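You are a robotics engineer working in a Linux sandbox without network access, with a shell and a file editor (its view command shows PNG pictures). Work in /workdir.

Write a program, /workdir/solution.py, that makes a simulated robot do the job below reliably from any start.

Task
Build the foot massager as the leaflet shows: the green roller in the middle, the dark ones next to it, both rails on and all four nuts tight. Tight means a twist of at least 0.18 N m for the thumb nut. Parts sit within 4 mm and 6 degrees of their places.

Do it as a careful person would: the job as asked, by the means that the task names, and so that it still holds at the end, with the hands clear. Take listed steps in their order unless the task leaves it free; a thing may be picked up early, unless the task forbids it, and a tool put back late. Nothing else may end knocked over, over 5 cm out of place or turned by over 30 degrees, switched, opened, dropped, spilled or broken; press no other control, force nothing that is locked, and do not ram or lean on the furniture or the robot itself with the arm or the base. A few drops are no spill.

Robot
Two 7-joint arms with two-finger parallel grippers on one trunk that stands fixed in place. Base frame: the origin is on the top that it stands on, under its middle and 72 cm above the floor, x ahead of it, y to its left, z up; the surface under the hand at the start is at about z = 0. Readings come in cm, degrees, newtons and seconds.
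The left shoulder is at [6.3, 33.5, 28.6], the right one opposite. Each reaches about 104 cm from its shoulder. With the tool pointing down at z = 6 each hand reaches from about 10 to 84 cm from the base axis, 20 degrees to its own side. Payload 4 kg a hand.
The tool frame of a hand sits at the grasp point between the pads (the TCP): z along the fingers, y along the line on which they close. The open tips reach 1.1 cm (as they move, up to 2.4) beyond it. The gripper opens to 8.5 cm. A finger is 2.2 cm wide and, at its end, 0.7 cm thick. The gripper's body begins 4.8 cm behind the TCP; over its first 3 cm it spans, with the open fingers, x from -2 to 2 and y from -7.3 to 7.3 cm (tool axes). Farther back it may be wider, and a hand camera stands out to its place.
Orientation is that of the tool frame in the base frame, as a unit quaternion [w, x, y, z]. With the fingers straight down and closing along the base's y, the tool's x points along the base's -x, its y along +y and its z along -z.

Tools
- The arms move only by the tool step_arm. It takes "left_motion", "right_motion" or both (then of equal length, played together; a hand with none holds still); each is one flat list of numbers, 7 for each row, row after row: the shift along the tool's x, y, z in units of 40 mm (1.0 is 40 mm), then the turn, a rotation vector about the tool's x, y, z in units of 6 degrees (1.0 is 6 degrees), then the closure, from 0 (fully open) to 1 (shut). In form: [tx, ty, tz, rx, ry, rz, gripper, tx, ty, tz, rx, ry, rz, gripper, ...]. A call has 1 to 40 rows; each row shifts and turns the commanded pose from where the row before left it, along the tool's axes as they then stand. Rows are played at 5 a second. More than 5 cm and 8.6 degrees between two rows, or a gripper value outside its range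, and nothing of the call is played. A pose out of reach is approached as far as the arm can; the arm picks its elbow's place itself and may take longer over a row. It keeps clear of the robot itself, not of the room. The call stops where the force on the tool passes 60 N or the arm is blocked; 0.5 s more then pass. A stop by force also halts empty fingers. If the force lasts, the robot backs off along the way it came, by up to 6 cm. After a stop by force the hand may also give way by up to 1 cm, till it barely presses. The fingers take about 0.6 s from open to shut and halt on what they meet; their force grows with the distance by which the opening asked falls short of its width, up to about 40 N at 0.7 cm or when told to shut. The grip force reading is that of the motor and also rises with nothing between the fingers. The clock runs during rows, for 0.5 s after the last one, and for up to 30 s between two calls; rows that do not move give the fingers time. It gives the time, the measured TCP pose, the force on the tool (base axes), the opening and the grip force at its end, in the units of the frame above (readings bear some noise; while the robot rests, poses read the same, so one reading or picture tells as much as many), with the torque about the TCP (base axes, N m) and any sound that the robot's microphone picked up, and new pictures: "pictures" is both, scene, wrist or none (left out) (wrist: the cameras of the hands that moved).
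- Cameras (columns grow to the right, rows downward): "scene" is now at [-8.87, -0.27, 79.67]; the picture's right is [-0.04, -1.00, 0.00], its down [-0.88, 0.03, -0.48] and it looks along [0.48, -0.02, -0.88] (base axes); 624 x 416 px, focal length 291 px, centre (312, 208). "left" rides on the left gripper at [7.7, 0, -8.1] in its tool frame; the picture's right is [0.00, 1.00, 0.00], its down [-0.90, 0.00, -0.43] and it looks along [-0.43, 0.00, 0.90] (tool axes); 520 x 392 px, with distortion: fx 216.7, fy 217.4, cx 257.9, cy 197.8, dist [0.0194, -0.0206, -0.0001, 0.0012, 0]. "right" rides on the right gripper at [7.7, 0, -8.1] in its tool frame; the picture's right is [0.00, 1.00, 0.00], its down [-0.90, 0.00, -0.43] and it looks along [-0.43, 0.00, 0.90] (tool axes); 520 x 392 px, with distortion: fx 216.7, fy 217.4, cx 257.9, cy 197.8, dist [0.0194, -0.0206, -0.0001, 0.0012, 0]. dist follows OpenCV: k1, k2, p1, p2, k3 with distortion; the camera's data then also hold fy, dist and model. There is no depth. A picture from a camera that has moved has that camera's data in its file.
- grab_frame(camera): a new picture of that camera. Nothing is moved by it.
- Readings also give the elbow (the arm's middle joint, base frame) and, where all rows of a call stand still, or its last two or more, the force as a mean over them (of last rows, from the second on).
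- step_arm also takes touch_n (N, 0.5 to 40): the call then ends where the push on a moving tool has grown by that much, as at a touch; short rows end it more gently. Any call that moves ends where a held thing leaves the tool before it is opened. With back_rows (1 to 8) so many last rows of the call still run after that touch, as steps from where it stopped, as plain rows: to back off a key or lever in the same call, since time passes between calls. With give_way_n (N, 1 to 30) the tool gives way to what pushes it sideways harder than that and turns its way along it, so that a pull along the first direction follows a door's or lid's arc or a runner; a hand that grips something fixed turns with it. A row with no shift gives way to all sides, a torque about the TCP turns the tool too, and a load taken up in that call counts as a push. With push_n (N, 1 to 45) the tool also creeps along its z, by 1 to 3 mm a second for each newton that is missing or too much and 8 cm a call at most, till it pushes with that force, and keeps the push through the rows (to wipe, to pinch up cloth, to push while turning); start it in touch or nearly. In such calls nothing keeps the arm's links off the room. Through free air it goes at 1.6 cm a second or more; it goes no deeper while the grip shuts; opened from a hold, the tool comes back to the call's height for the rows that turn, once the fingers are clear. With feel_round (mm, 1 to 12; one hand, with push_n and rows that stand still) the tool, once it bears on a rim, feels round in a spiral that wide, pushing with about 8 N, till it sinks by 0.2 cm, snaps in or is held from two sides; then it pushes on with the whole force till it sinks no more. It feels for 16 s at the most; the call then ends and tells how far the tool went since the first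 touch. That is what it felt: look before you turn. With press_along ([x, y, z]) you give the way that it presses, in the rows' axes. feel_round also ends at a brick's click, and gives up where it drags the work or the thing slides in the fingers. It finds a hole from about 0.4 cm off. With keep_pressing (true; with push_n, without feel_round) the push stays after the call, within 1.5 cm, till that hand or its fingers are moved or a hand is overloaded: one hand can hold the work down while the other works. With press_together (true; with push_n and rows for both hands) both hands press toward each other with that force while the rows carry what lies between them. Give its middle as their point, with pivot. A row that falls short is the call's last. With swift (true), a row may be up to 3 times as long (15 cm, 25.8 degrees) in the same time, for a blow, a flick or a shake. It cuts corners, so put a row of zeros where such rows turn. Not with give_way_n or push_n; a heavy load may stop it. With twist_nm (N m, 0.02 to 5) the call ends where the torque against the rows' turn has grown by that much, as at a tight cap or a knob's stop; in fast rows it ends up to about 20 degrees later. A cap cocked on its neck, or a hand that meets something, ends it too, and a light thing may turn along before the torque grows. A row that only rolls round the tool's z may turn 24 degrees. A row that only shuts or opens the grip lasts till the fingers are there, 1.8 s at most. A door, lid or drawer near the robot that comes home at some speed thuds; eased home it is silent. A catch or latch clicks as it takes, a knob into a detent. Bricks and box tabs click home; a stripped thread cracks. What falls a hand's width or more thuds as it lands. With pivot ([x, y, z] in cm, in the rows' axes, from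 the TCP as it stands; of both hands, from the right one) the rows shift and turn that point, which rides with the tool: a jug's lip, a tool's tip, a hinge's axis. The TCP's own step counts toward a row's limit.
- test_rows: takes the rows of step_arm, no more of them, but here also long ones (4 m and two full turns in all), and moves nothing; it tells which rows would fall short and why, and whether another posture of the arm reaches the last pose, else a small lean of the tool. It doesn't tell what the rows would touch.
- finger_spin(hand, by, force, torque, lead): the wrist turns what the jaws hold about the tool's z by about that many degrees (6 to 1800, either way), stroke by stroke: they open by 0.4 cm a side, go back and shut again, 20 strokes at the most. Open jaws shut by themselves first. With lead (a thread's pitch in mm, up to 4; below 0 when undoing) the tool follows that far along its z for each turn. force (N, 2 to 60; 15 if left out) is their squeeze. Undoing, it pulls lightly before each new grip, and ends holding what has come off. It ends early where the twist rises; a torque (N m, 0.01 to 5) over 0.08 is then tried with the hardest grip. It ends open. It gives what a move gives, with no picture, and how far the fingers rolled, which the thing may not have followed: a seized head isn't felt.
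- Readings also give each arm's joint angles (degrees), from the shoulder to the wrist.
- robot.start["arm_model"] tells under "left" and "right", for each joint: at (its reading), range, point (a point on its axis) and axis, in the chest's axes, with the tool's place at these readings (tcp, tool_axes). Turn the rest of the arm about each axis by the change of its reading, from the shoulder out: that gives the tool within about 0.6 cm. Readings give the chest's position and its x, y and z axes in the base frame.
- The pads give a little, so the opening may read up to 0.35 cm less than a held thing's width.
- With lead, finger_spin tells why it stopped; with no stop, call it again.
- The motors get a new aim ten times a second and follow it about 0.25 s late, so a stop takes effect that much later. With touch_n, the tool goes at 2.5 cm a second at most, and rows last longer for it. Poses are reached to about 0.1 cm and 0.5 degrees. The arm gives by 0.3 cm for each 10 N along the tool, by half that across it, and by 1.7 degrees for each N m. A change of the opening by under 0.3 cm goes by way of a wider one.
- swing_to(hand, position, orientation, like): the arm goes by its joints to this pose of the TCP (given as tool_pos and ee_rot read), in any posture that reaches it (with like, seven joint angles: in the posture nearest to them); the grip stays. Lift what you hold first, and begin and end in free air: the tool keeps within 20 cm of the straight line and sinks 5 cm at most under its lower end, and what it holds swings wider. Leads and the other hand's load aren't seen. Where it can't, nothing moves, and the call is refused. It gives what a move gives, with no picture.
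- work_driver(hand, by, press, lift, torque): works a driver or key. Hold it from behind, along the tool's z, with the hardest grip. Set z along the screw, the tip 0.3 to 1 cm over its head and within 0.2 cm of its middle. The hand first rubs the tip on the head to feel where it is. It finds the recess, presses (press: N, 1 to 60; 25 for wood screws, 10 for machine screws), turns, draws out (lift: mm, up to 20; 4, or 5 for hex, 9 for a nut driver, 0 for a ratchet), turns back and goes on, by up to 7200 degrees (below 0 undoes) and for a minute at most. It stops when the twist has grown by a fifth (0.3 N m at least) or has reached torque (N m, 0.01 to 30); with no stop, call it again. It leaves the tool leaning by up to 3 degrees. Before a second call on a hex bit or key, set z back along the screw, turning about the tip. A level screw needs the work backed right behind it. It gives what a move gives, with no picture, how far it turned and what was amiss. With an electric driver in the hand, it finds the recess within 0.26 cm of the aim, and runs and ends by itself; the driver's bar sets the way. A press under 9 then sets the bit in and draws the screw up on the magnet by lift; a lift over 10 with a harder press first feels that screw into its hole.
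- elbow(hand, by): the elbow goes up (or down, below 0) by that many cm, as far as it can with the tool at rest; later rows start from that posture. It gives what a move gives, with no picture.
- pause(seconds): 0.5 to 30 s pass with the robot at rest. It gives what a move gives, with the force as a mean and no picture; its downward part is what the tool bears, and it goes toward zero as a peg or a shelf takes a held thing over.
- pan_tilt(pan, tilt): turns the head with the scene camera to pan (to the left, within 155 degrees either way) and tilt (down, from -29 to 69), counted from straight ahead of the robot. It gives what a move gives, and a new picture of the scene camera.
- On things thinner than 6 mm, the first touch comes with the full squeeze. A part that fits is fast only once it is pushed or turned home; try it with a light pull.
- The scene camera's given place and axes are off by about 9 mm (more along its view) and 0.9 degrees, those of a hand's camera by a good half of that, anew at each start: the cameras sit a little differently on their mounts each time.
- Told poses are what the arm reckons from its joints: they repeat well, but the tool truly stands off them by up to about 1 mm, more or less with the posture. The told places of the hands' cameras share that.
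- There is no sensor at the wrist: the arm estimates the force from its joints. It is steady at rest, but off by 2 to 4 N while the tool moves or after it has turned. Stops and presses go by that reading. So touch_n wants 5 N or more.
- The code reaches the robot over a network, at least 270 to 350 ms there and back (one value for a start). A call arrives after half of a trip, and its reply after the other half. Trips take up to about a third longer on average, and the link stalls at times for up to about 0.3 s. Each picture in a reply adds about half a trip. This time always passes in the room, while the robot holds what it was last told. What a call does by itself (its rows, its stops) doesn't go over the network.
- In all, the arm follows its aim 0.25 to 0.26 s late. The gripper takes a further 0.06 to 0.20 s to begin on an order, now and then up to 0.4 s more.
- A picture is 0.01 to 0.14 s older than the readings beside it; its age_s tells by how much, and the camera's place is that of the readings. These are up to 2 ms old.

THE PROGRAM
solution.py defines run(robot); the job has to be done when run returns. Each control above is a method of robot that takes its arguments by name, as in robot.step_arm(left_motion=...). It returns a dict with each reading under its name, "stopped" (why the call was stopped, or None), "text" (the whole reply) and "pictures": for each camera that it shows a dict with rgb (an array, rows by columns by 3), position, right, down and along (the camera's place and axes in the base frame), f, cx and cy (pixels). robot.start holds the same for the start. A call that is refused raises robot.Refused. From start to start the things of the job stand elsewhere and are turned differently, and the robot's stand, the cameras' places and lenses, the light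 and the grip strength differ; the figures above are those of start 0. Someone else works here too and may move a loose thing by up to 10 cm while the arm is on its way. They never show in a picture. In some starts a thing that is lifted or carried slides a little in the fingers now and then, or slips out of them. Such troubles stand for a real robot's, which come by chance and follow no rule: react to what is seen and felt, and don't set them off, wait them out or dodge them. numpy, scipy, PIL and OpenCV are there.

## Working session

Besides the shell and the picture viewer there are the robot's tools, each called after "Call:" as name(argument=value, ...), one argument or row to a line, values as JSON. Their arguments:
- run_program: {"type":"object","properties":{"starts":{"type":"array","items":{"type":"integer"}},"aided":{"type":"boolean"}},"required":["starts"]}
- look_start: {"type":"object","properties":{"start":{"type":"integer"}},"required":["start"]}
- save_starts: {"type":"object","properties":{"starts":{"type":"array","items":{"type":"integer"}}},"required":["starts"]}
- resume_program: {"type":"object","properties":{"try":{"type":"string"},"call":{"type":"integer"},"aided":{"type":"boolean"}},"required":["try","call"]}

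Start 0 reads:
clock: 0.0
left_tool_pos: [46.34, 42.27, 30.06]
left_ee_rot: [0.001, -0.001, 1.0, 0.0]
left_contact_force: [0.0, 0.0, 0.0]
left_ft_torque: [0.0, 0.0, 0.0]
left_gripper_width: 8.51
left_finger_force: 0.1
left_joint angles: [31.3, 22.6, 64.0, 91.4, -20.6, 78.9, -145.1]
left_elbow: [20.71, 25.1, 67.2]
right_tool_pos: [45.37, -7.61, 27.97]
right_ee_rot: [0.0, 0.0, 1.0, 0.0]
right_contact_force: [0.0, 0.0, 0.0]
right_ft_torque: [0.0, 0.0, 0.0]
right_gripper_width: 8.51
right_finger_force: 0.0
right_joint angles: [15.6, 25.5, -26.4, 81.6, 11.5, 75.5, 137.3]
right_elbow: [23.39, -28.81, 66.71]
chest position: [-0.02, -0.01, 28.57]
chest axes: [[1.0, 0.0004, 0.0], [-0.0004, 1.0, 0.0], [0.0, 0.0, 1.0]]
head pan, tilt: [-2.2, 61.3]
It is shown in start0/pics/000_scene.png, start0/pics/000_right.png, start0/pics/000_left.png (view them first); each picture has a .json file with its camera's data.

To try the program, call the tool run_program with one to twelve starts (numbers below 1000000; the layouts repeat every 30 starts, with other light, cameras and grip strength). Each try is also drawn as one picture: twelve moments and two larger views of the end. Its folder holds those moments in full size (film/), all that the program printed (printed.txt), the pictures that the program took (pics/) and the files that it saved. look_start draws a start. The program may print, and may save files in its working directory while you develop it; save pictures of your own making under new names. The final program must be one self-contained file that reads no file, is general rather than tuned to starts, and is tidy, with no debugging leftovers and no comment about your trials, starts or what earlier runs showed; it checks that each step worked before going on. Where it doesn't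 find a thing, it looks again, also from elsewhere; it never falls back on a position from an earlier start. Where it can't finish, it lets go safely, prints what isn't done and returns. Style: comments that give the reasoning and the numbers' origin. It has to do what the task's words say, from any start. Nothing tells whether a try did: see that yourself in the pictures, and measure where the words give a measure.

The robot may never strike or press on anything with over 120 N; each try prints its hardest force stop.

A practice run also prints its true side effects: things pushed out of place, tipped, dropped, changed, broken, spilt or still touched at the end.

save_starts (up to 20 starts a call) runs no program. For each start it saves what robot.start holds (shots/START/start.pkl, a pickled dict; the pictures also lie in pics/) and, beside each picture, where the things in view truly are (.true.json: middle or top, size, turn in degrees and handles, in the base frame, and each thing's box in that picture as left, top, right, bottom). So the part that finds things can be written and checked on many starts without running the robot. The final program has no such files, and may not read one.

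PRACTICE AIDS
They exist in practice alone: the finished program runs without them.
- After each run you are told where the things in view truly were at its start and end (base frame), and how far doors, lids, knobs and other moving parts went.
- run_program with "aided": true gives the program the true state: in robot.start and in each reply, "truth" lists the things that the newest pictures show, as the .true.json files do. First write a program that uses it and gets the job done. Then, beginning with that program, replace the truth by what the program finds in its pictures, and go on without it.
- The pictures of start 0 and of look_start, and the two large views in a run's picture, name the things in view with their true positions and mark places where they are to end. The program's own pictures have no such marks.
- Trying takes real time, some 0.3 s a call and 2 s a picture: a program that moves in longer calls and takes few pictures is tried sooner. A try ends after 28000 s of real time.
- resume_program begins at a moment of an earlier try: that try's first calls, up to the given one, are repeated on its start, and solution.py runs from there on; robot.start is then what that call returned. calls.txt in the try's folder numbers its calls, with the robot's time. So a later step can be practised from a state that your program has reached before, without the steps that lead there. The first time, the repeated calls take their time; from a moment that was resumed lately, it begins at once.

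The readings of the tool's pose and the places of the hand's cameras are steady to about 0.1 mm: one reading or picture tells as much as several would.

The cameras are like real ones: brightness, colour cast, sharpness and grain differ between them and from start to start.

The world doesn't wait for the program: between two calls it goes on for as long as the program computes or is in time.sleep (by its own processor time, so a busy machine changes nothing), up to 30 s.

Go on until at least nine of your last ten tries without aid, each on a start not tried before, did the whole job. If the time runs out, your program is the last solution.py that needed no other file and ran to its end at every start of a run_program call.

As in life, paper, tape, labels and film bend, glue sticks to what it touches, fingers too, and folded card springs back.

```bash
cd /workdir; ls -laR . | head -50; cat start0/pics/*.json; nproc; free -g; python3 -V; pip list 2>/dev/null
```

```text
.:
total 16
drwxr-xr-x  4 agent agent 4096 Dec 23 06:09 .
drwxr-xr-x 22 root  root  4096 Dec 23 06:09 ..
drwxr-xr-x  2 agent agent 4096 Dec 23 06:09 pics
drwxr-xr-x  3 agent agent 4096 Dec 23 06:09 start0

./pics:
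total 8
drwxr-xr-x 2 agent agent 4096 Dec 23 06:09 .
drwxr-xr-x 4 agent agent 4096 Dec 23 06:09 ..

./start0:
total 12
drwxr-xr-x 3 agent agent 4096 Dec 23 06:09 .
drwxr-xr-x 4 agent agent 4096 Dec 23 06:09 ..
drwxr-xr-x 2 agent agent 4096 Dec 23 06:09 pics

./start0/pics:
total 1004
drwxr-xr-x 2 agent agent   4096 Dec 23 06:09 .
drwxr-xr-x 3 agent agent   4096 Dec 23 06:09 ..
-rw-r--r-- 1 agent agent    271 Jan  1  1970 000_left.json
-rw-r--r-- 1 agent agent 303621 Jan  1  1970 000_left.png
-rw-r--r-- 1 agent agent    269 Jan  1  1970 000_right.json
-rw-r--r-- 1 agent agent 307028 Jan  1  1970 000_right.png
-rw-r--r-- 1 agent agent    195 Jan  1  1970 000_scene.json
-rw-r--r-- 1 agent agent 389187 Jan  1  1970 000_scene.png
{"position": [38.65, 42.25, 38.18], "right": [-0.0019, 1.0, 0.0007], "down": [0.9017, 0.0014, 0.4323], "along": [0.4323, 0.0015, -0.9017], "f": 216.7, "cx": 257.9, "cy": 197.8, "fy": 217.4, "dist": [0.0194, -0.0206, -0.0001, 0.0012, 0], "model": "radial", "age_s": 0.042}{"position": [37.62, -7.65, 36.15], "right": [-0.0013, 1.0, 0.0007], "down": [0.902, 0.0009, 0.4318], "along": [0.4318, 0.0011, -0.902], "f": 216.7, "cx": 257.9, "cy": 197.8, "fy": 217.4, "dist": [0.0194, -0.0206, -0.0001, 0.0012, 0], "model": "radial", "age_s": 0.035}{"position": [-8.87, -0.27, 79.67], "right": [-0.0375, -0.9993, 0.0], "down": [-0.8763, 0.0329, -0.4806], "along": [0.4803, -0.018, -0.8769], "f": 290.8, "cx": 312.0, "cy": 208.0, "age_s": 0.038}2
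               total        used        free      shared  buff/cache   available
Mem:               3           0           3           0           0           3
Swap:              0           0           0
Python 3.13.15
```

View /workdir/start0/pics/000_scene.png

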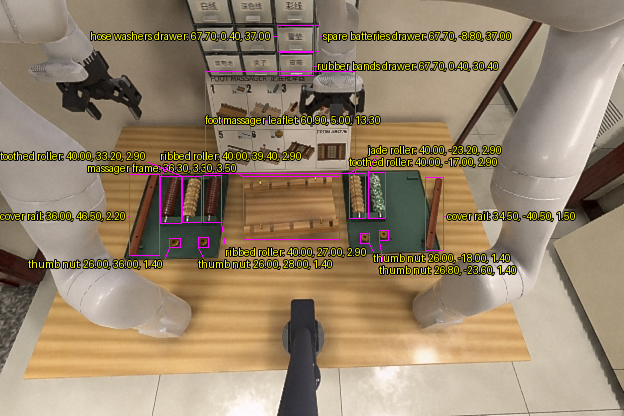

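View /workdir/start0/pics/000_right.png

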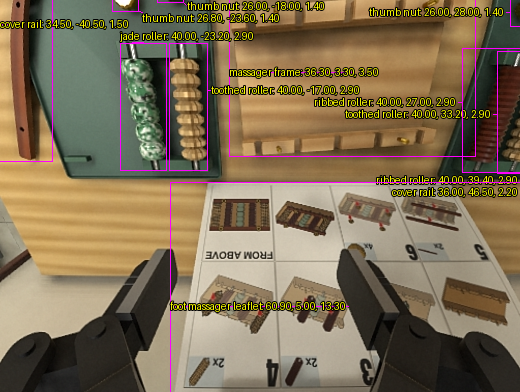

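View /workdir/start0/pics/000_left.png

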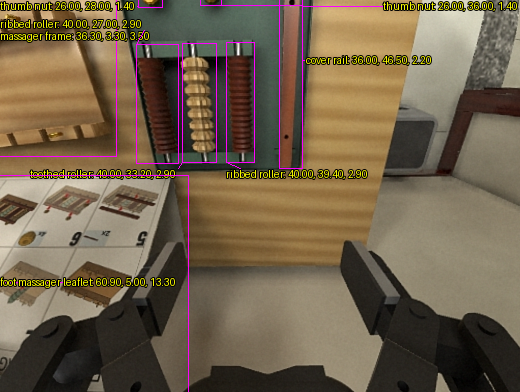

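Call:
save_starts(
  starts=[0,1,2,3,4,5,6,7,8,9,10,11,12,13,14,15,16,17,18,19],
)

```text
shots/0: start.pkl, pics/000_scene.true.json, pics/000_right.true.json, pics/000_left.true.json
shots/1: start.pkl, pics/000_scene.true.json, pics/000_right.true.json, pics/000_left.true.json
shots/2: start.pkl, pics/000_scene.true.json, pics/000_right.true.json, pics/000_left.true.json
shots/3: start.pkl, pics/000_scene.true.json, pics/000_right.true.json, pics/000_left.true.json
shots/4: start.pkl, pics/000_scene.true.json, pics/000_right.true.json, pics/000_left.true.json
shots/5: start.pkl, pics/000_scene.true.json, pics/000_right.true.json, pics/000_left.true.json
shots/6: start.pkl, pics/000_scene.true.json, pics/000_right.true.json, pics/000_left.true.json
shots/7: start.pkl, pics/000_scene.true.json, pics/000_right.true.json, pics/000_left.true.json
shots/8: start.pkl, pics/000_scene.true.json, pics/000_right.true.json, pics/000_left.true.json
shots/9: start.pkl, pics/000_scene.true.json, pics/000_right.true.json, pics/000_left.true.json
shots/10: start.pkl, pics/000_scene.true.json, pics/000_right.true.json, pics/000_left.true.json
shots/11: start.pkl, pics/000_scene.true.json, pics/000_right.true.json, pics/000_left.true.json
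shots/12: start.pkl, pics/000_scene.true.json, pics/000_right.true.json, pics/000_left.true.json
shots/13: start.pkl, pics/000_scene.true.json, pics/000_right.true.json, pics/000_left.true.json
shots/14: start.pkl, pics/000_scene.true.json, pics/000_right.true.json, pics/000_left.true.json
shots/15: start.pkl, pics/000_scene.true.json, pics/000_right.true.json, pics/000_left.true.json
shots/16: start.pkl, pics/000_scene.true.json, pics/000_right.true.json, pics/000_left.true.json
shots/17: start.pkl, pics/000_scene.true.json, pics/000_right.true.json, pics/000_left.true.json
shots/18: start.pkl, pics/000_scene.true.json, pics/000_right.true.json, pics/000_left.true.json
shots/19: start.pkl, pics/000_scene.true.json, pics/000_right.true.json, pics/000_left.true.json
```

Call:
look_start(
  start=1,
)

```text
clock: 0.0
left_tool_pos: [53.0, 32.59, 28.52]
left_ee_rot: [0.0, 0.0, 1.0, 0.0]
left_contact_force: [0.0, 0.0, 0.0]
left_ft_torque: [0.0, 0.0, 0.0]
left_gripper_width: 8.51
left_finger_force: 0.0
left_joint angles: [-35.6, 37.7, -66.4, 79.7, 34.3, 84.3, 150.6]
left_elbow: [26.0, 48.39, 62.2]
right_tool_pos: [36.21, -10.16, 35.54]
right_ee_rot: [0.0, 0.0, 1.0, 0.0]
right_contact_force: [0.0, 0.0, 0.0]
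right_ft_torque: [0.0, 0.0, 0.0]
right_gripper_width: 8.51
right_finger_force: 0.0
right_joint angles: [21.1, 10.1, -19.3, 87.0, 3.4, 83.5, 139.5]
right_elbow: [12.89, -30.9, 70.0]
chest position: [-0.02, -0.0, 28.58]
chest axes: [[1.0, 0.0, 0.0], [0.0, 1.0, 0.0], [0.0, 0.0, 1.0]]
head pan, tilt: [0.1, 58.2]
pictures: runs/002_start1/pics/000_scene.png, runs/002_start1/pics/000_right.png, runs/002_start1/pics/000_left.png
```

View /workdir/runs/002_start1/pics/000_scene.png

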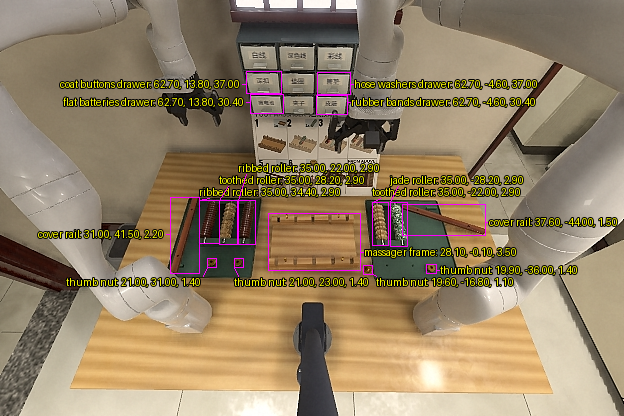

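Call:
save_starts(
  starts=[20,21,22,23,24,25,26,27,28,29],
)

```text
shots/20: start.pkl, pics/000_scene.true.json, pics/000_right.true.json, pics/000_left.true.json
shots/21: start.pkl, pics/000_scene.true.json, pics/000_right.true.json, pics/000_left.true.json
shots/22: start.pkl, pics/000_scene.true.json, pics/000_right.true.json, pics/000_left.true.json
shots/23: start.pkl, pics/000_scene.true.json, pics/000_right.true.json, pics/000_left.true.json
shots/24: start.pkl, pics/000_scene.true.json, pics/000_right.true.json, pics/000_left.true.json
shots/25: start.pkl, pics/000_scene.true.json, pics/000_right.true.json, pics/000_left.true.json
shots/26: start.pkl, pics/000_scene.true.json, pics/000_right.true.json, pics/000_left.true.json
shots/27: start.pkl, pics/000_scene.true.json, pics/000_right.true.json, pics/000_left.true.json
shots/28: start.pkl, pics/000_scene.true.json, pics/000_right.true.json, pics/000_left.true.json
shots/29: start.pkl, pics/000_scene.true.json, pics/000_right.true.json, pics/000_left.true.json
```

```bash
cd /workdir; ls -R shots/0; cat shots/0/pics/000_scene.true.json; echo; python3 -c "
import pickle
d=pickle.load(open('shots/0/start.pkl','rb'))
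for k,v in d.items():
    if k=='pictures':
        for c,p in v.items(): print(c,{a:(b if a!='rgb' else b.shape) for a,b in p.items()})
    else: print(k,repr(v))
"; python3 -c "
import numpy, scipy, cv2, PIL
print(numpy.__version__, scipy.__version__, cv2.__version__, PIL.__version__)"; python3 -c "import matplotlib; print(matplotlib.__version__)"; python3 -c "import torch"; which gcc g++ cc
```

```text
shots/0:
pics
start.pkl

shots/0/pics:
000_left.json
000_left.png
000_left.true.json
000_right.json
000_right.png
000_right.true.json
000_scene.json
000_scene.png
000_scene.true.json
{"time_s": 0.0, "things": [{"name": "massager frame", "centre": [36.3, 3.3, 3.5], "size": [27.0, 16.6, 6.9], "yaw": -86.0, "tilt": 0, "foot_top_z": [0.0, 6.9], "box": [243, 176, 339, 239]}, {"name": "ribbed roller", "centre": [40.0, 39.4, 2.9], "size": [3.4, 16.2, 3.4], "yaw": -90.0, "tilt": 0, "foot_top_z": [1.2, 4.6], "box": [160, 176, 181, 223]}, {"name": "toothed roller", "centre": [40.0, 33.2, 2.9], "size": [3.4, 16.2, 3.4], "yaw": -90.0, "tilt": 0, "foot_top_z": [1.2, 4.6], "box": [182, 176, 201, 222]}, {"name": "ribbed roller", "centre": [40.0, 27.0, 2.9], "size": [3.4, 16.2, 3.4], "yaw": -90.0, "tilt": 0, "foot_top_z": [1.2, 4.6], "box": [203, 175, 221, 222]}, {"name": "cover rail", "centre": [36.0, 46.5, 2.2], "size": [27.0, 2.0, 0.9], "yaw": 0.0, "tilt": 0, "foot_top_z": [1.7, 2.6], "box": [129, 174, 159, 255]}, {"name": "toothed roller", "centre": [40.0, -17.0, 2.9], "size": [3.4, 16.2, 3.4], "yaw": -90.0, "tilt": 0, "foot_top_z": [1.2, 4.6], "box": [349, 173, 365, 218]}, {"name": "jade roller", "centre": [40.0, -23.2, 2.9], "size": [3.4, 16.2, 3.4], "yaw": -90.0, "tilt": 0, "foot_top_z": [1.2, 4.6], "box": [368, 172, 385, 218]}, {"name": "cover rail", "centre": [34.5, -40.5, 1.5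], "size": [27.0, 2.0, 0.9], "yaw": -22.0, "tilt": 5, "foot_top_z": [0.0, 3.0], "box": [425, 177, 443, 250]}, {"name": "thumb nut", "centre": [26.0, 28.0, 1.4], "size": [2.6, 2.6, 1.8], "yaw": -90.0, "tilt": 0, "foot_top_z": [0.5, 2.3], "box": [198, 237, 208, 247]}, {"name": "thumb nut", "centre": [26.0, 36.0, 1.4], "size": [2.6, 2.6, 1.8], "yaw": -90.0, "tilt": 0, "foot_top_z": [0.5, 2.3], "box": [169, 238, 180, 247]}, {"name": "thumb nut", "centre": [26.0, -18.0, 1.4], "size": [2.6, 2.6, 1.8], "yaw": -90.0, "tilt": 0, "foot_top_z": [0.5, 2.3], "box": [360, 233, 369, 243]}, {"name": "thumb nut", "centre": [26.8, -23.6, 1.4], "size": [2.6, 2.6, 1.8], "yaw": -131.0, "tilt": 0, "foot_top_z": [0.5, 2.3], "box": [379, 230, 388, 240]}, {"name": "rubber bands drawer", "centre": [67.7, 0.4, 30.4], "handles": [[61.0, 0.4, 30.0]], "moves": "slides", "axis": [-1.0, 0.0, 0.0], "now": 0.0, "shut_open": [0.0, 9.0], "box": [279, 52, 313, 75]}, {"name": "spare batteries drawer", "centre": [67.7, -8.8, 37.0], "handles": [[61.0, -8.8, 36.6]], "moves": "slides", "axis": [-1.0, 0.0, 0.0], "now": 0.0, "shut_open": [0.0, 9.0], "box": [315, 25, 319, 51]}, {"name": "hose washers drawer", "centre": [67.7, 0.4, 37.0], "handles": [[61.0, 0.4, 36.6]], "moves": "slides", "axis": [-1.0, 0.0, 0.0], "now": 0.0, "shut_open": [0.0, 9.0], "box": [277, 25, 313, 51]}, {"name": "foot massager leaflet", "centre": [60.9, 5.0, 13.3], "size": [42.0, 19.3, 26.5], "yaw": -90.0, "tilt": 0, "foot_top_z": [0.0, 26.5], "box": [205, 71, 355, 173]}]}
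stopped None
text 'clock: 0.0\nleft_tool_pos: [46.34, 42.27, 30.06]\nleft_ee_rot: [0.001, -0.001, 1.0, 0.0]\nleft_contact_force: [0.0, 0.0, 0.0]\nleft_ft_torque: [0.0, 0.0, 0.0]\nleft_gripper_width: 8.51\nleft_finger_force: 0.1\nleft_joint angles: [31.3, 22.6, 64.0, 91.4, -20.6, 78.9, -145.1]\nleft_elbow: [20.71, 25.1, 67.2]\nright_tool_pos: [45.37, -7.61, 27.97]\nright_ee_rot: [0.0, 0.0, 1.0, 0.0]\nright_contact_force: [0.0, 0.0, 0.0]\nright_ft_torque: [0.0, 0.0, 0.0]\nright_gripper_width: 8.51\nright_finger_force: 0.0\nright_joint angles: [15.6, 25.5, -26.4, 81.6, 11.5, 75.5, 137.3]\nright_elbow: [23.39, -28.81, 66.71]\nchest position: [-0.02, -0.01, 28.57]\nchest axes: [[1.0, 0.0004, 0.0], [-0.0004, 1.0, 0.0], [0.0, 0.0, 1.0]]\nhead pan, tilt: [-2.2, 61.3]'
clock 0.0
left_tool_pos [46.34, 42.27, 30.06]
left_ee_rot [0.001, -0.001, 1.0, 0.0]
left_contact_force [0.0, 0.0, 0.0]
left_ft_torque [0.0, 0.0, 0.0]
left_gripper_width 8.51
left_finger_force 0.1
left_joint angles [31.3, 22.6, 64.0, 91.4, -20.6, 78.9, -145.1]
left_elbow [20.71, 25.1, 67.2]
right_tool_pos [45.37, -7.61, 27.97]
right_ee_rot [0.0, 0.0, 1.0, 0.0]
right_contact_force [0.0, 0.0, 0.0]
right_ft_torque [0.0, 0.0, 0.0]
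right_gripper_width 8.51
right_finger_force 0.0
right_joint angles [15.6, 25.5, -26.4, 81.6, 11.5, 75.5, 137.3]
right_elbow [23.39, -28.81, 66.71]
chest position [-0.02, -0.01, 28.57]
chest axes [[1.0, 0.0004, 0.0], [-0.0004, 1.0, 0.0], [0.0, 0.0, 1.0]]
head pan, tilt [-2.2, 61.3]
scene {'position': array([-8.87, -0.27, 79.67]), 'right': array([-0.0375, -0.9993,  0.    ]), 'down': array([-0.8763,  0.0329, -0.4806]), 'along': array([ 0.4803, -0.018 , -0.8769]), 'f': 290.8, 'cx': 312.0, 'cy': 208.0, 'age_s': 0.038, 'rgb': (416, 624, 3)}
right {'position': array([37.62, -7.65, 36.15]), 'right': array([-1.3e-03,  1.0e+00,  7.0e-04]), 'down': array([9.020e-01, 9.000e-04, 4.318e-01]), 'along': array([ 0.4318,  0.0011, -0.902 ]), 'f': 216.7, 'cx': 257.9, 'cy': 197.8, 'fy': 217.4, 'dist': array([ 0.0194, -0.0206, -0.0001,  0.0012,  0.    ]), 'model': 'radial', 'age_s': 0.035, 'rgb': (392, 520, 3)}
left {'position': array([38.65, 42.25, 38.18]), 'right': array([-1.9e-03,  1.0e+00,  7.0e-04]), 'down': array([0.9017, 0.0014, 0.4323]), 'along': array([ 0.4323,  0.0015, -0.9017]), 'f': 216.7, 'cx': 257.9, 'cy': 197.8, 'fy': 217.4, 'dist': array([ 0.0194, -0.0206, -0.0001,  0.0012,  0.    ]), 'model': 'radial', 'age_s': 0.042, 'rgb': (392, 520, 3)}
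arm_model {'left': {'at': [31.3, 22.56, 64.0, 91.41, -20.59, 78.93, -145.09], 'range': [[-175.0, 175.0], [-126.0, 126.0], [-175.0, 175.0], [2.0, 145.0], [-175.0, 175.0], [-117.0, 117.0], [-175.0, 175.0]], 'point': [[6.0, 33.0, -12.83], [6.28, 33.46, 0.0], [13.51, 29.81, 19.43], [20.71, 25.1, 38.64], [37.79, 36.31, 34.44], [46.32, 42.25, 32.42], [46.35, 42.25, 15.67]], 'axis': [[0.0, 0.0, -1.0], [0.5195, 0.8545, 0.0], [0.3279, -0.1994, 0.9235], [-0.4814, 0.8058, 0.3449], [0.8045, 0.5624, -0.1909], [-0.573, 0.8196, -0.0003], [0.0011, 0.0004, -1.0]], 'slides': [False, False, False, False, False, False, False], 'tcp': [46.37, 42.25, 1.47], 'tool_axes': [[-1.0, -0.0008, -0.0011], [-0.0008, 1.0, 0.0004], [0.0011, 0.0004, -1.0]]}, 'right': {'at': [15.63, 25.53, -26.43, 81.63, 11.46, 75.47, 137.33], 'range': [[-175.0, 175.0], [-126.0, 126.0], [-175.0, 175.0], [2.0, 145.0], [-175.0, 175.0], [-117.0, 117.0], [-175.0, 175.0]], 'point': [[6.0, -33.0, -12.83], [6.14, -33.52, 0.0], [15.05, -31.69, 18.99], [23.38, -28.77, 38.09], [37.81, -14.61, 33.0], [45.34, -7.64, 30.34], [45.34, -7.63, 13.6]], 'axis': [[0.0, 0.0, 1.0], [-0.2694, 0.963, 0.0], [-0.415, -0.1161, -0.9024], [-0.628, 0.7542, 0.1918], [-0.7117, -0.6563, 0.2505], [-0.678, 0.7351, -0.0006], [-0.0008, 0.0001, 1.0]], 'slides': [False, False, False, False, False, False, False], 'tcp': [45.35, -7.63, -0.61], 'tool_axes': [[-1.0, -0.0003, -0.0008], [-0.0003, 1.0, -0.0001], [0.0008, -0.0001, -1.0]]}}
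2.3.5 1.16.1 4.12.0 12.3.0Traceback (most recent call last):
  File "<string>", line 1, in <module>
    import matplotlib; print(matplotlib.__version__)
    ^^^^^^^^^^^^^^^^^
ModuleNotFoundError: No module named 'matplotlib'
Traceback (most recent call last):
  File "<string>", line 1, in <module>
    import torch
ModuleNotFoundError: No module named 'torch'
which: no gcc in (/usr/local/sbin:/usr/local/bin:/usr/sbin:/usr/bin:/sbin:/bin)
which: no g++ in (/usr/local/sbin:/usr/local/bin:/usr/sbin:/usr/bin:/sbin:/bin)
which: no cc in (/usr/local/sbin:/usr/local/bin:/usr/sbin:/usr/bin:/sbin:/bin)
```

```bash
cd /workdir; python3 -c "
import json,pickle
for s in range(30):
    d=json.load(open(f'shots/{s}/pics/000_scene.true.json'))
    st=pickle.load(open(f'shots/{s}/start.pkl','rb'))
    print('==',s,st['left_tool_pos'],st['right_tool_pos'],st['head pan, tilt'],st['chest position'], st['pictures']['scene']['f'], st['pictures']['left']['f'])
    for t in d['things']:
        if 'size' in t: print('   ',t['name'][:14].ljust(14),t['centre'],t['size'],t['yaw'],t['tilt'],t['foot_top_z'])
" > layouts.txt; head -200 layouts.txt
```

```text
== 0 [46.34, 42.27, 30.06] [45.37, -7.61, 27.97] [-2.2, 61.3] [-0.02, -0.01, 28.57] 290.8 216.7
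    massager frame [36.3, 3.3, 3.5] [27.0, 16.6, 6.9] -86.0 0 [0.0, 6.9]
    ribbed roller  [40.0, 39.4, 2.9] [3.4, 16.2, 3.4] -90.0 0 [1.2, 4.6]
    toothed roller [40.0, 33.2, 2.9] [3.4, 16.2, 3.4] -90.0 0 [1.2, 4.6]
    ribbed roller  [40.0, 27.0, 2.9] [3.4, 16.2, 3.4] -90.0 0 [1.2, 4.6]
    cover rail     [36.0, 46.5, 2.2] [27.0, 2.0, 0.9] 0.0 0 [1.7, 2.6]
    toothed roller [40.0, -17.0, 2.9] [3.4, 16.2, 3.4] -90.0 0 [1.2, 4.6]
    jade roller    [40.0, -23.2, 2.9] [3.4, 16.2, 3.4] -90.0 0 [1.2, 4.6]
    cover rail     [34.5, -40.5, 1.5] [27.0, 2.0, 0.9] -22.0 5 [0.0, 3.0]
    thumb nut      [26.0, 28.0, 1.4] [2.6, 2.6, 1.8] -90.0 0 [0.5, 2.3]
    thumb nut      [26.0, 36.0, 1.4] [2.6, 2.6, 1.8] -90.0 0 [0.5, 2.3]
    thumb nut      [26.0, -18.0, 1.4] [2.6, 2.6, 1.8] -90.0 0 [0.5, 2.3]
    thumb nut      [26.8, -23.6, 1.4] [2.6, 2.6, 1.8] -131.0 0 [0.5, 2.3]
    foot massager  [60.9, 5.0, 13.3] [42.0, 19.3, 26.5] -90.0 0 [0.0, 26.5]
== 1 [53.0, 32.59, 28.52] [36.21, -10.16, 35.54] [0.1, 58.2] [-0.02, -0.0, 28.58] 267.1 216.7
    massager frame [28.1, -0.1, 3.5] [27.0, 16.6, 6.9] -88.0 0 [0.0, 6.9]
    ribbed roller  [35.0, 34.4, 2.9] [3.4, 16.2, 3.4] -90.0 0 [1.2, 4.6]
    toothed roller [35.0, 28.2, 2.9] [3.4, 16.2, 3.4] -90.0 0 [1.2, 4.6]
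    ribbed roller  [35.0, 22.0, 2.9] [3.4, 16.2, 3.4] -90.0 0 [1.2, 4.6]
    cover rail     [31.0, 41.5, 2.2] [27.0, 2.0, 0.9] 0.0 0 [1.7, 2.6]
    toothed roller [35.0, -22.0, 2.9] [3.4, 16.2, 3.4] -90.0 0 [1.2, 4.6]
    jade roller    [35.0, -28.2, 2.9] [3.4, 16.2, 3.4] -90.0 0 [1.2, 4.6]
    cover rail     [37.6, -44.0, 1.5] [27.0, 2.0, 0.9] -113.0 3 [0.5, 2.6]
    thumb nut      [21.0, 23.0, 1.4] [2.6, 2.6, 1.8] -90.0 0 [0.5, 2.3]
    thumb nut      [21.0, 31.0, 1.4] [2.6, 2.6, 1.8] -90.0 0 [0.5, 2.3]
    thumb nut      [19.6, -16.8, 1.1] [2.6, 2.6, 1.8] 124.0 52 [-0.8, 3.0]
    thumb nut      [19.9, -36.0, 1.4] [2.6, 2.6, 1.8] -16.0 0 [0.5, 2.3]
== 2 [44.22, 12.6, 24.94] [44.86, -30.66, 29.52] [-8.7, 59.2] [0.0, -0.01, 28.56] 247.7 216.7
    massager frame [28.5, -10.0, 3.5] [27.0, 16.6, 6.9] -90.0 0 [0.0, 6.9]
    ribbed roller  [35.0, 24.4, 2.9] [3.4, 16.2, 3.4] -90.0 0 [1.2, 4.6]
    toothed roller [35.0, 18.2, 2.9] [3.4, 16.2, 3.4] -90.0 0 [1.2, 4.6]
    ribbed roller  [35.0, 12.0, 2.9] [3.4, 16.2, 3.4] -90.0 0 [1.2, 4.6]
    cover rail     [31.0, 31.5, 2.2] [27.0, 2.0, 0.9] 0.0 0 [1.7, 2.6]
    toothed roller [35.0, -32.0, 2.9] [3.4, 16.2, 3.4] -90.0 0 [1.2, 4.6]
    jade roller    [43.9, -42.4, 2.7] [3.4, 16.2, 3.4] -45.0 8 [0.2, 5.2]
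    cover rail     [31.0, -51.5, 2.2] [27.0, 2.0, 0.9] 0.0 0 [1.7, 2.6]
    thumb nut      [21.0, 13.0, 1.4] [2.6, 2.6, 1.8] -90.0 0 [0.5, 2.3]
    thumb nut      [21.0, 21.0, 1.4] [2.6, 2.6, 1.8] -90.0 0 [0.5, 2.3]
    thumb nut      [24.8, -26.8, 0.9] [2.6, 2.6, 1.8] -72.0 0 [0.0, 1.8]
    thumb nut      [24.3, -44.3, 1.4] [2.6, 2.6, 1.8] -176.0 0 [0.5, 2.3]
== 3 [46.13, 28.95, 29.0] [44.42, -11.81, 30.78] [0.1, 61.8] [0.0, 0.01, 28.59] 249.3 216.7
    massager frame [27.1, -0.6, 3.5] [27.0, 16.6, 6.9] -82.0 0 [0.0, 6.9]
    ribbed roller  [35.0, 34.4, 2.9] [3.4, 16.2, 3.4] -90.0 0 [1.2, 4.6]
    toothed roller [35.0, 28.2, 2.9] [3.4, 16.2, 3.4] -90.0 0 [1.2, 4.6]
    ribbed roller  [35.0, 22.0, 2.9] [3.4, 16.2, 3.4] -90.0 0 [1.2, 4.6]
    cover rail     [24.5, 43.3, 1.8] [27.0, 2.0, 0.9] 173.0 24 [0.5, 3.2]
    toothed roller [35.0, -22.0, 2.9] [3.4, 16.2, 3.4] -90.0 0 [1.2, 4.6]
    jade roller    [35.0, -28.2, 2.9] [3.4, 16.2, 3.4] -90.0 0 [1.2, 4.6]
    cover rail     [29.4, -48.6, 1.1] [27.0, 2.0, 0.9] 161.0 7 [0.0, 2.1]
    thumb nut      [21.0, 23.0, 1.4] [2.6, 2.6, 1.8] -90.0 0 [0.5, 2.3]
    thumb nut      [21.0, 31.0, 1.4] [2.6, 2.6, 1.8] -90.0 0 [0.5, 2.3]
    thumb nut      [18.7, -22.4, 1.4] [2.6, 2.6, 1.8] -11.0 0 [0.5, 2.3]
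    thumb nut      [25.2, -34.8, 1.4] [2.6, 2.6, 1.8] -11.0 0 [0.5, 2.3]
== 4 [40.37, 22.02, 32.11] [44.11, -12.99, 32.34] [-6.0, 67.5] [-0.02, -0.0, 28.56] 263.0 216.7
    massager frame [32.5, -2.3, 3.5] [27.0, 16.6, 6.9] -84.0 0 [0.0, 6.9]
    ribbed roller  [35.0, 34.4, 2.9] [3.4, 16.2, 3.4] -90.0 0 [1.2, 4.6]
    toothed roller [35.0, 28.2, 2.9] [3.4, 16.2, 3.4] -90.0 0 [1.2, 4.6]
    ribbed roller  [35.0, 22.0, 2.9] [3.4, 16.2, 3.4] -90.0 0 [1.2, 4.6]
    cover rail     [31.0, 41.5, 2.2] [27.0, 2.0, 0.9] 0.0 0 [1.7, 2.6]
    toothed roller [35.0, -22.0, 2.9] [3.4, 16.2, 3.4] -90.0 0 [1.2, 4.6]
    jade roller    [38.1, -34.2, 2.2] [3.4, 16.2, 3.4] -93.0 79 [0.2, 4.2]
    cover rail     [35.8, -42.6, 1.4] [27.0, 2.0, 0.9] -26.0 4 [0.5, 2.4]
    thumb nut      [7.2, 8.1, 0.9] [2.6, 2.6, 1.8] -147.0 0 [0.0, 1.8]
    thumb nut      [21.0, 31.0, 1.4] [2.6, 2.6, 1.8] -90.0 0 [0.5, 2.3]
    thumb nut      [19.4, -25.2, 1.4] [2.6, 2.6, 1.8] -137.0 0 [0.5, 2.3]
    thumb nut      [20.0, -33.3, 1.4] [2.6, 2.6, 1.8] 27.0 0 [0.5, 2.3]
== 5 [44.92, 43.78, 32.53] [37.32, 4.94, 29.45] [-7.5, 68.8] [-0.0, -0.0, 28.58] 243.6 216.7
    massager frame [32.1, 9.6, 3.5] [27.0, 16.6, 6.9] -95.0 0 [0.0, 6.9]
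    ribbed roller  [35.0, 44.4, 2.9] [3.4, 16.2, 3.4] -90.0 0 [1.2, 4.6]
    toothed roller [35.0, 38.2, 2.9] [3.4, 16.2, 3.4] -90.0 0 [1.2, 4.6]
    ribbed roller  [35.0, 32.0, 2.9] [3.4, 16.2, 3.4] -90.0 0 [1.2, 4.6]
    cover rail     [31.0, 51.5, 2.2] [27.0, 2.0, 0.9] 0.0 0 [1.7, 2.6]
    toothed roller [35.0, -12.0, 2.9] [3.4, 16.2, 3.4] -90.0 0 [1.2, 4.6]
    jade roller    [35.0, -18.2, 2.9] [3.4, 16.2, 3.4] -90.0 0 [1.2, 4.6]
    cover rail     [26.8, -36.1, 1.4] [27.0, 2.0, 0.9] 89.0 4 [0.0, 2.9]
    thumb nut      [21.0, 33.0, 1.4] [2.6, 2.6, 1.8] -90.0 0 [0.5, 2.3]
    thumb nut      [21.0, 41.0, 1.4] [2.6, 2.6, 1.8] -90.0 0 [0.5, 2.3]
    thumb nut      [12.8, -2.5, 0.9] [2.6, 2.6, 1.8] -21.0 0 [0.0, 1.8]
    thumb nut      [23.6, -19.6, 1.4] [2.6, 2.6, 1.8] 75.0 0 [0.5, 2.3]
== 6 [53.82, 7.45, 32.44] [45.86, -29.18, 33.75] [-22.9, 68.7] [0.01, 0.02, 28.58] 257.1 216.7
    massager frame [32.5, -12.3, 3.5] [27.0, 16.6, 6.9] -85.0 0 [0.0, 6.9]
    ribbed roller  [40.0, 24.4, 2.9] [3.4, 16.2, 3.4] -90.0 0 [1.2, 4.6]
    toothed roller [40.0, 18.2, 2.9] [3.4, 16.2, 3.4] -90.0 0 [1.2, 4.6]
    ribbed roller  [40.0, 12.0, 2.9] [3.4, 16.2, 3.4] -90.0 0 [1.2, 4.6]
    cover rail     [36.0, 31.5, 2.2] [27.0, 2.0, 0.9] 0.0 0 [1.7, 2.6]
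    toothed roller [40.0, -32.0, 2.9] [3.4, 16.2, 3.4] -90.0 0 [1.2, 4.6]
    jade roller    [40.0, -38.2, 2.9] [3.4, 16.2, 3.4] -90.0 0 [1.2, 4.6]
    cover rail     [37.0, -57.9, 1.0] [27.0, 2.0, 0.9] -167.0 8 [0.0, 2.1]
    thumb nut      [23.6, 11.0, 1.4] [2.6, 2.6, 1.8] 49.0 0 [0.5, 2.3]
    thumb nut      [26.0, 21.0, 1.4] [2.6, 2.6, 1.8] -90.0 0 [0.5, 2.3]
    thumb nut      [24.2, -36.0, 1.4] [2.6, 2.6, 1.8] 163.0 0 [0.5, 2.3]
    thumb nut      [34.1, -43.5, 1.4] [2.6, 2.6, 1.8] -164.0 0 [0.5, 2.3]
== 7 [40.22, 22.31, 33.03] [44.9, -9.87, 28.41] [-14.0, 67.6] [0.0, -0.0, 28.58] 281.6 216.7
    massager frame [32.8, -0.2, 3.5] [27.0, 16.6, 6.9] -89.0 0 [0.0, 6.9]
    ribbed roller  [40.0, 34.4, 2.9] [3.4, 16.2, 3.4] -90.0 0 [1.2, 4.6]
    toothed roller [40.0, 28.2, 2.9] [3.4, 16.2, 3.4] -90.0 0 [1.2, 4.6]
    ribbed roller  [40.0, 22.0, 2.9] [3.4, 16.2, 3.4] -90.0 0 [1.2, 4.6]
    cover rail     [36.0, 41.5, 2.2] [27.0, 2.0, 0.9] 0.0 0 [1.7, 2.6]
    toothed roller [39.4, -16.9, 1.7] [3.4, 16.2, 3.4] -90.0 79 [-0.3, 3.7]
    jade roller    [40.0, -28.2, 2.9] [3.4, 16.2, 3.4] -90.0 0 [1.2, 4.6]
    cover rail     [31.7, -48.3, 1.1] [27.0, 2.0, 0.9] 17.0 7 [0.0, 2.1]
    thumb nut      [26.0, 23.0, 1.4] [2.6, 2.6, 1.8] -90.0 0 [0.5, 2.3]
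    thumb nut      [26.0, 31.0, 1.4] [2.6, 2.6, 1.8] -90.0 0 [0.5, 2.3]
    thumb nut      [28.6, -25.9, 1.4] [2.6, 2.6, 1.8] 32.0 0 [0.5, 2.3]
    thumb nut      [24.7, -37.9, 1.4] [2.6, 2.6, 1.8] 91.0 0 [0.5, 2.3]
    foot massager  [60.9, 0.0, 13.3] [42.0, 19.3, 26.5] -90.0 0 [0.0, 26.5]
== 8 [41.22, 20.36, 34.68] [49.91, -21.56, 28.75] [-6.4, 59.5] [-0.02, 0.01, 28.57] 274.9 216.7
    massager frame [33.5, -5.0, 3.5] [27.0, 16.6, 6.9] -90.0 0 [0.0, 6.9]
    ribbed roller  [40.0, 29.4, 2.9] [3.4, 16.2, 3.4] -90.0 0 [1.2, 4.6]
    toothed roller [40.0, 23.2, 2.9] [3.4, 16.2, 3.4] -90.0 0 [1.2, 4.6]
    ribbed roller  [40.0, 17.0, 2.9] [3.4, 16.2, 3.4] -90.0 0 [1.2, 4.6]
    cover rail     [36.0, 36.5, 2.2] [27.0, 2.0, 0.9] 0.0 0 [1.7, 2.6]
    toothed roller [35.3, -20.6, 1.7] [3.4, 16.2, 3.4] 89.0 79 [-0.3, 3.7]
    jade roller    [37.0, -35.5, 2.2] [3.4, 16.2, 3.4] 118.0 0 [0.5, 3.9]
    cover rail     [36.7, -51.9, 1.4] [27.0, 2.0, 0.9] 157.0 4 [0.0, 2.7]
    thumb nut      [26.0, 18.0, 1.4] [2.6, 2.6, 1.8] -90.0 0 [0.5, 2.3]
    thumb nut      [26.0, 26.0, 1.4] [2.6, 2.6, 1.8] -90.0 0 [0.5, 2.3]
    thumb nut      [25.9, -31.5, 1.4] [2.6, 2.6, 1.8] -179.0 0 [0.5, 2.3]
    thumb nut      [23.5, -37.5, 1.4] [2.6, 2.6, 1.8] -162.0 0 [0.5, 2.3]
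== 9 [47.52, 26.32, 26.58] [45.55, -6.17, 27.27] [7.0, 62.0] [0.02, -0.0, 28.59] 308.9 216.7
    massager frame [28.5, 0.0, 3.5] [27.0, 16.6, 6.9] -90.0 0 [0.0, 6.9]
    ribbed roller  [35.0, 34.4, 2.9] [3.4, 16.2, 3.4] -90.0 0 [1.2, 4.6]
    toothed roller [35.0, 28.2, 2.9] [3.4, 16.2, 3.4] -90.0 0 [1.2, 4.6]
    ribbed roller  [35.0, 22.0, 2.9] [3.4, 16.2, 3.4] -90.0 0 [1.2, 4.6]
    cover rail     [31.0, 41.5, 2.2] [27.0, 2.0, 0.9] 0.0 0 [1.7, 2.6]
    toothed roller [35.0, -22.0, 2.9] [3.4, 16.2, 3.4] -90.0 0 [1.2, 4.6]
    jade roller    [35.0, -28.2, 2.9] [3.4, 16.2, 3.4] -90.0 0 [1.2, 4.6]
    cover rail     [36.6, -35.3, 1.3] [27.0, 2.0, 0.9] 179.0 2 [0.5, 2.1]
    thumb nut      [21.0, 23.0, 1.4] [2.6, 2.6, 1.8] -90.0 0 [0.5, 2.3]
    thumb nut      [21.0, 31.0, 1.4] [2.6, 2.6, 1.8] -90.0 0 [0.5, 2.3]
    thumb nut      [26.9, -17.0, 0.9] [2.6, 2.6, 1.8] 141.0 0 [0.0, 1.8]
    thumb nut      [20.7, -25.8, 1.4] [2.6, 2.6, 1.8] 79.0 0 [0.5, 2.3]
== 10 [44.21, 31.64, 33.58] [43.35, -15.68, 25.33] [-15.5, 56.4] [0.01, -0.0, 28.6] 239.1 216.7
    massager frame [27.1, -1.6, 3.5] [27.0, 16.6, 6.9] -103.0 0 [0.0, 6.9]
    ribbed roller  [35.0, 34.4, 2.9] [3.4, 16.2, 3.4] -90.0 0 [1.2, 4.6]
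    toothed roller [35.0, 28.2, 2.9] [3.4, 16.2, 3.4] -90.0 0 [1.2, 4.6]
    ribbed roller  [35.0, 22.0, 2.9] [3.4, 16.2, 3.4] -90.0 0 [1.2, 4.6]
    cover rail     [31.0, 41.5, 2.2] [27.0, 2.0, 0.9] 0.0 0 [1.7, 2.6]
    toothed roller [35.0, -22.0, 2.9] [3.4, 16.2, 3.4] -90.0 0 [1.2, 4.6]
    jade roller    [35.0, -28.2, 2.9] [3.4, 16.2, 3.4] -90.0 0 [1.2, 4.6]
    cover rail     [28.7, -50.9, 1.1] [27.0, 2.0, 0.9] 34.0 4 [0.0, 2.2]
    thumb nut      [21.0, 23.0, 1.4] [2.6, 2.6, 1.8] -90.0 0 [0.5, 2.3]
    thumb nut      [21.0, 31.0, 1.4] [2.6, 2.6, 1.8] -90.0 0 [0.5, 2.3]
    thumb nut      [21.0, -23.0, 1.4] [2.6, 2.6, 1.8] -90.0 0 [0.5, 2.3]
    thumb nut      [24.6, -35.3, 1.4] [2.6, 2.6, 1.8] 13.0 0 [0.5, 2.3]
    rechargeable b [59.2, 15.5, 31.5] [1.4, 1.3, 5.0] 90.0 0 [29.0, 34.0]
== 11 [46.98, 27.5, 28.19] [45.4, -7.39, 29.2] [-7.5, 62.3] [0.01, -0.02, 28.58] 264.2 216.7
    massager frame [28.4, -0.1, 3.5] [27.0, 16.6, 6.9] -64.0 0 [0.0, 6.9]
    ribbed roller  [35.0, 34.4, 2.9] [3.4, 16.2, 3.4] -90.0 0 [1.2, 4.6]
    toothed roller [35.0, 28.2, 2.9] [3.4, 16.2, 3.4] -90.0 0 [1.2, 4.6]
    ribbed roller  [35.0, 22.0, 2.9] [3.4, 16.2, 3.4] -90.0 0 [1.2, 4.6]
    cover rail     [31.0, 41.5, 2.2] [27.0, 2.0, 0.9] 0.0 0 [1.7, 2.6]
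    toothed roller [35.0, -22.0, 2.9] [3.4, 16.2, 3.4] -90.0 0 [1.2, 4.6]
    jade roller    [35.0, -28.2, 2.9] [3.4, 16.2, 3.4] -90.0 0 [1.2, 4.6]
    cover rail     [27.9, -49.3, 1.1] [27.0, 2.0, 0.9] -25.0 6 [0.0, 2.2]
    thumb nut      [21.0, 23.0, 1.4] [2.6, 2.6, 1.8] -90.0 0 [0.5, 2.3]
    thumb nut      [21.0, 31.0, 1.4] [2.6, 2.6, 1.8] -90.0 0 [0.5, 2.3]
    thumb nut      [18.6, -25.0, 1.4] [2.6, 2.6, 1.8] -54.0 0 [0.5, 2.3]
    thumb nut      [25.7, -34.6, 1.4] [2.6, 2.6, 1.8] 81.0 0 [0.5, 2.3]
== 12 [48.3, 24.94, 33.23] [43.48, -15.01, 28.74] [-17.7, 58.3] [-0.01, -0.01, 28.59] 235.6 216.7
    massager frame [31.4, -6.4, 3.5] [27.0, 16.6, 6.9] -80.0 0 [0.0, 6.9]
    ribbed roller  [35.0, 29.4, 2.9] [3.4, 16.2, 3.4] -90.0 0 [1.2, 4.6]
    toothed roller [35.0, 23.2, 2.9] [3.4, 16.2, 3.4] -90.0 0 [1.2, 4.6]
    ribbed roller  [35.0, 17.0, 2.9] [3.4, 16.2, 3.4] -90.0 0 [1.2, 4.6]
    cover rail     [31.0, 36.5, 2.2] [27.0, 2.0, 0.9] 0.0 0 [1.7, 2.6]
    toothed roller [35.0, -27.0, 2.9] [3.4, 16.2, 3.4] -90.0 0 [1.2, 4.6]
    jade roller    [35.0, -33.2, 2.9] [3.4, 16.2, 3.4] -90.0 0 [1.2, 4.6]
    cover rail     [35.0, -52.0, 1.4] [27.0, 2.0, 0.9] 66.0 4 [0.0, 2.7]
    thumb nut      [21.0, 18.0, 1.4] [2.6, 2.6, 1.8] -90.0 0 [0.5, 2.3]
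    thumb nut      [21.0, 26.0, 1.4] [2.6, 2.6, 1.8] -90.0 0 [0.5, 2.3]
    thumb nut      [23.7, -30.6, 1.4] [2.6, 2.6, 1.8] -74.0 0 [0.5, 2.3]
    thumb nut      [23.5, -36.8, 1.4] [2.6, 2.6, 1.8] -171.0 0 [0.5, 2.3]
== 13 [47.93, 49.92, 24.95] [45.49, -6.74, 28.51] [3.3, 62.8] [0.0, 0.01, 28.55] 307.4 216.7
    massager frame [31.0, 4.9, 3.5] [27.0, 16.6, 6.9] -97.0 0 [0.0, 6.9]
    ribbed roller  [35.0, 39.4, 2.9] [3.4, 16.2, 3.4] -90.0 0 [1.2, 4.6]
    toothed roller [35.0, 33.2, 2.9] [3.4, 16.2, 3.4] -90.0 0 [1.2, 4.6]
    ribbed roller  [35.0, 27.0, 2.9] [3.4, 16.2, 3.4] -90.0 0 [1.2, 4.6]
    cover rail     [31.0, 46.5, 2.2] [27.0, 2.0, 0.9] 0.0 0 [1.7, 2.6]
    toothed roller [35.0, -17.0, 2.9] [3.4, 16.2, 3.4] -90.0 0 [1.2, 4.6]
    jade roller    [35.0, -23.2, 2.9] [3.4, 16.2, 3.4] -90.0 0 [1.2, 4.6]
    cover rail     [35.1, -41.2, 1.5] [27.0, 2.0, 0.9] 34.0 5 [0.0, 3.1]
    thumb nut      [21.0, 28.0, 1.4] [2.6, 2.6, 1.8] -90.0 0 [0.5, 2.3]
    thumb nut      [21.0, 36.0, 1.4] [2.6, 2.6, 1.8] -90.0 0 [0.5, 2.3]
    thumb nut      [21.1, -15.5, 1.4] [2.6, 2.6, 1.8] 0.0 0 [0.5, 2.3]
    thumb nut      [31.6, -29.3, 1.4] [2.6, 2.6, 1.8] -18.0 0 [0.5, 2.3]
== 14 [45.39, 30.05, 28.11] [45.73, -4.67, 26.62] [0.9, 60.0] [-0.01, -0.0, 28.58] 247.9 216.7
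    massager frame [36.9, 4.2, 3.5] [27.0, 16.6, 6.9] -89.0 0 [0.0, 6.9]
    ribbed roller  [40.0, 39.4, 2.9] [3.4, 16.2, 3.4] -90.0 0 [1.2, 4.6]
    toothed roller [40.0, 33.2, 2.9] [3.4, 16.2, 3.4] -90.0 0 [1.2, 4.6]
    ribbed roller  [40.0, 27.0, 2.9] [3.4, 16.2, 3.4] -90.0 0 [1.2, 4.6]
    cover rail     [38.4, 46.0, 2.2] [27.0, 2.0, 0.9] 2.0 0 [1.7, 2.6]
    toothed roller [40.0, -17.0, 2.9] [3.4, 16.2, 3.4] -90.0 0 [1.2, 4.6]
    jade roller    [40.0, -23.2, 2.9] [3.4, 16.2, 3.4] -90.0 0 [1.2, 4.6]
    cover rail     [40.7, -40.1, 1.5] [27.0, 2.0, 0.9] 83.0 4 [0.0, 3.0]
    thumb nut      [26.0, 28.0, 1.4] [2.6, 2.6, 1.8] -90.0 0 [0.5, 2.3]
    thumb nut      [26.0, 36.0, 1.4] [2.6, 2.6, 1.8] -90.0 0 [0.5, 2.3]
    thumb nut      [28.1, -16.8, 1.4] [2.6, 2.6, 1.8] -36.0 0 [0.5, 2.3]
    thumb nut      [26.5, -21.7, 1.4] [2.6, 2.6, 1.8] -11.0 0 [0.5, 2.3]
== 15 [48.23, 40.04, 31.67] [37.4, -4.25, 29.09] [8.9, 63.2] [0.0, -0.02, 28.59] 287.1 216.7
    massager frame [33.3, 4.9, 3.5] [27.0, 16.6, 6.9] -86.0 0 [0.0, 6.9]
```

```bash
cd /workdir; mkdir -p v; python3 -c "
import pickle,cv2,numpy as np
ims=[]
for s in range(30):
    st=pickle.load(open(f'shots/{s}/start.pkl','rb'))
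    im=st['pictures']['scene']['rgb'][60:330,70:560,::-1].copy()
    cv2.putText(im,str(s),(5,20),0,0.7,(0,0,255),2)
    ims.append(im)
for k in range(0,30,15):
    cv2.imwrite(f'v/m{k}.png',np.vstack([np.hstack(ims[k+3*i:k+3*i+3]) for i in range(5)]))
"
```

```text
(no output)
```

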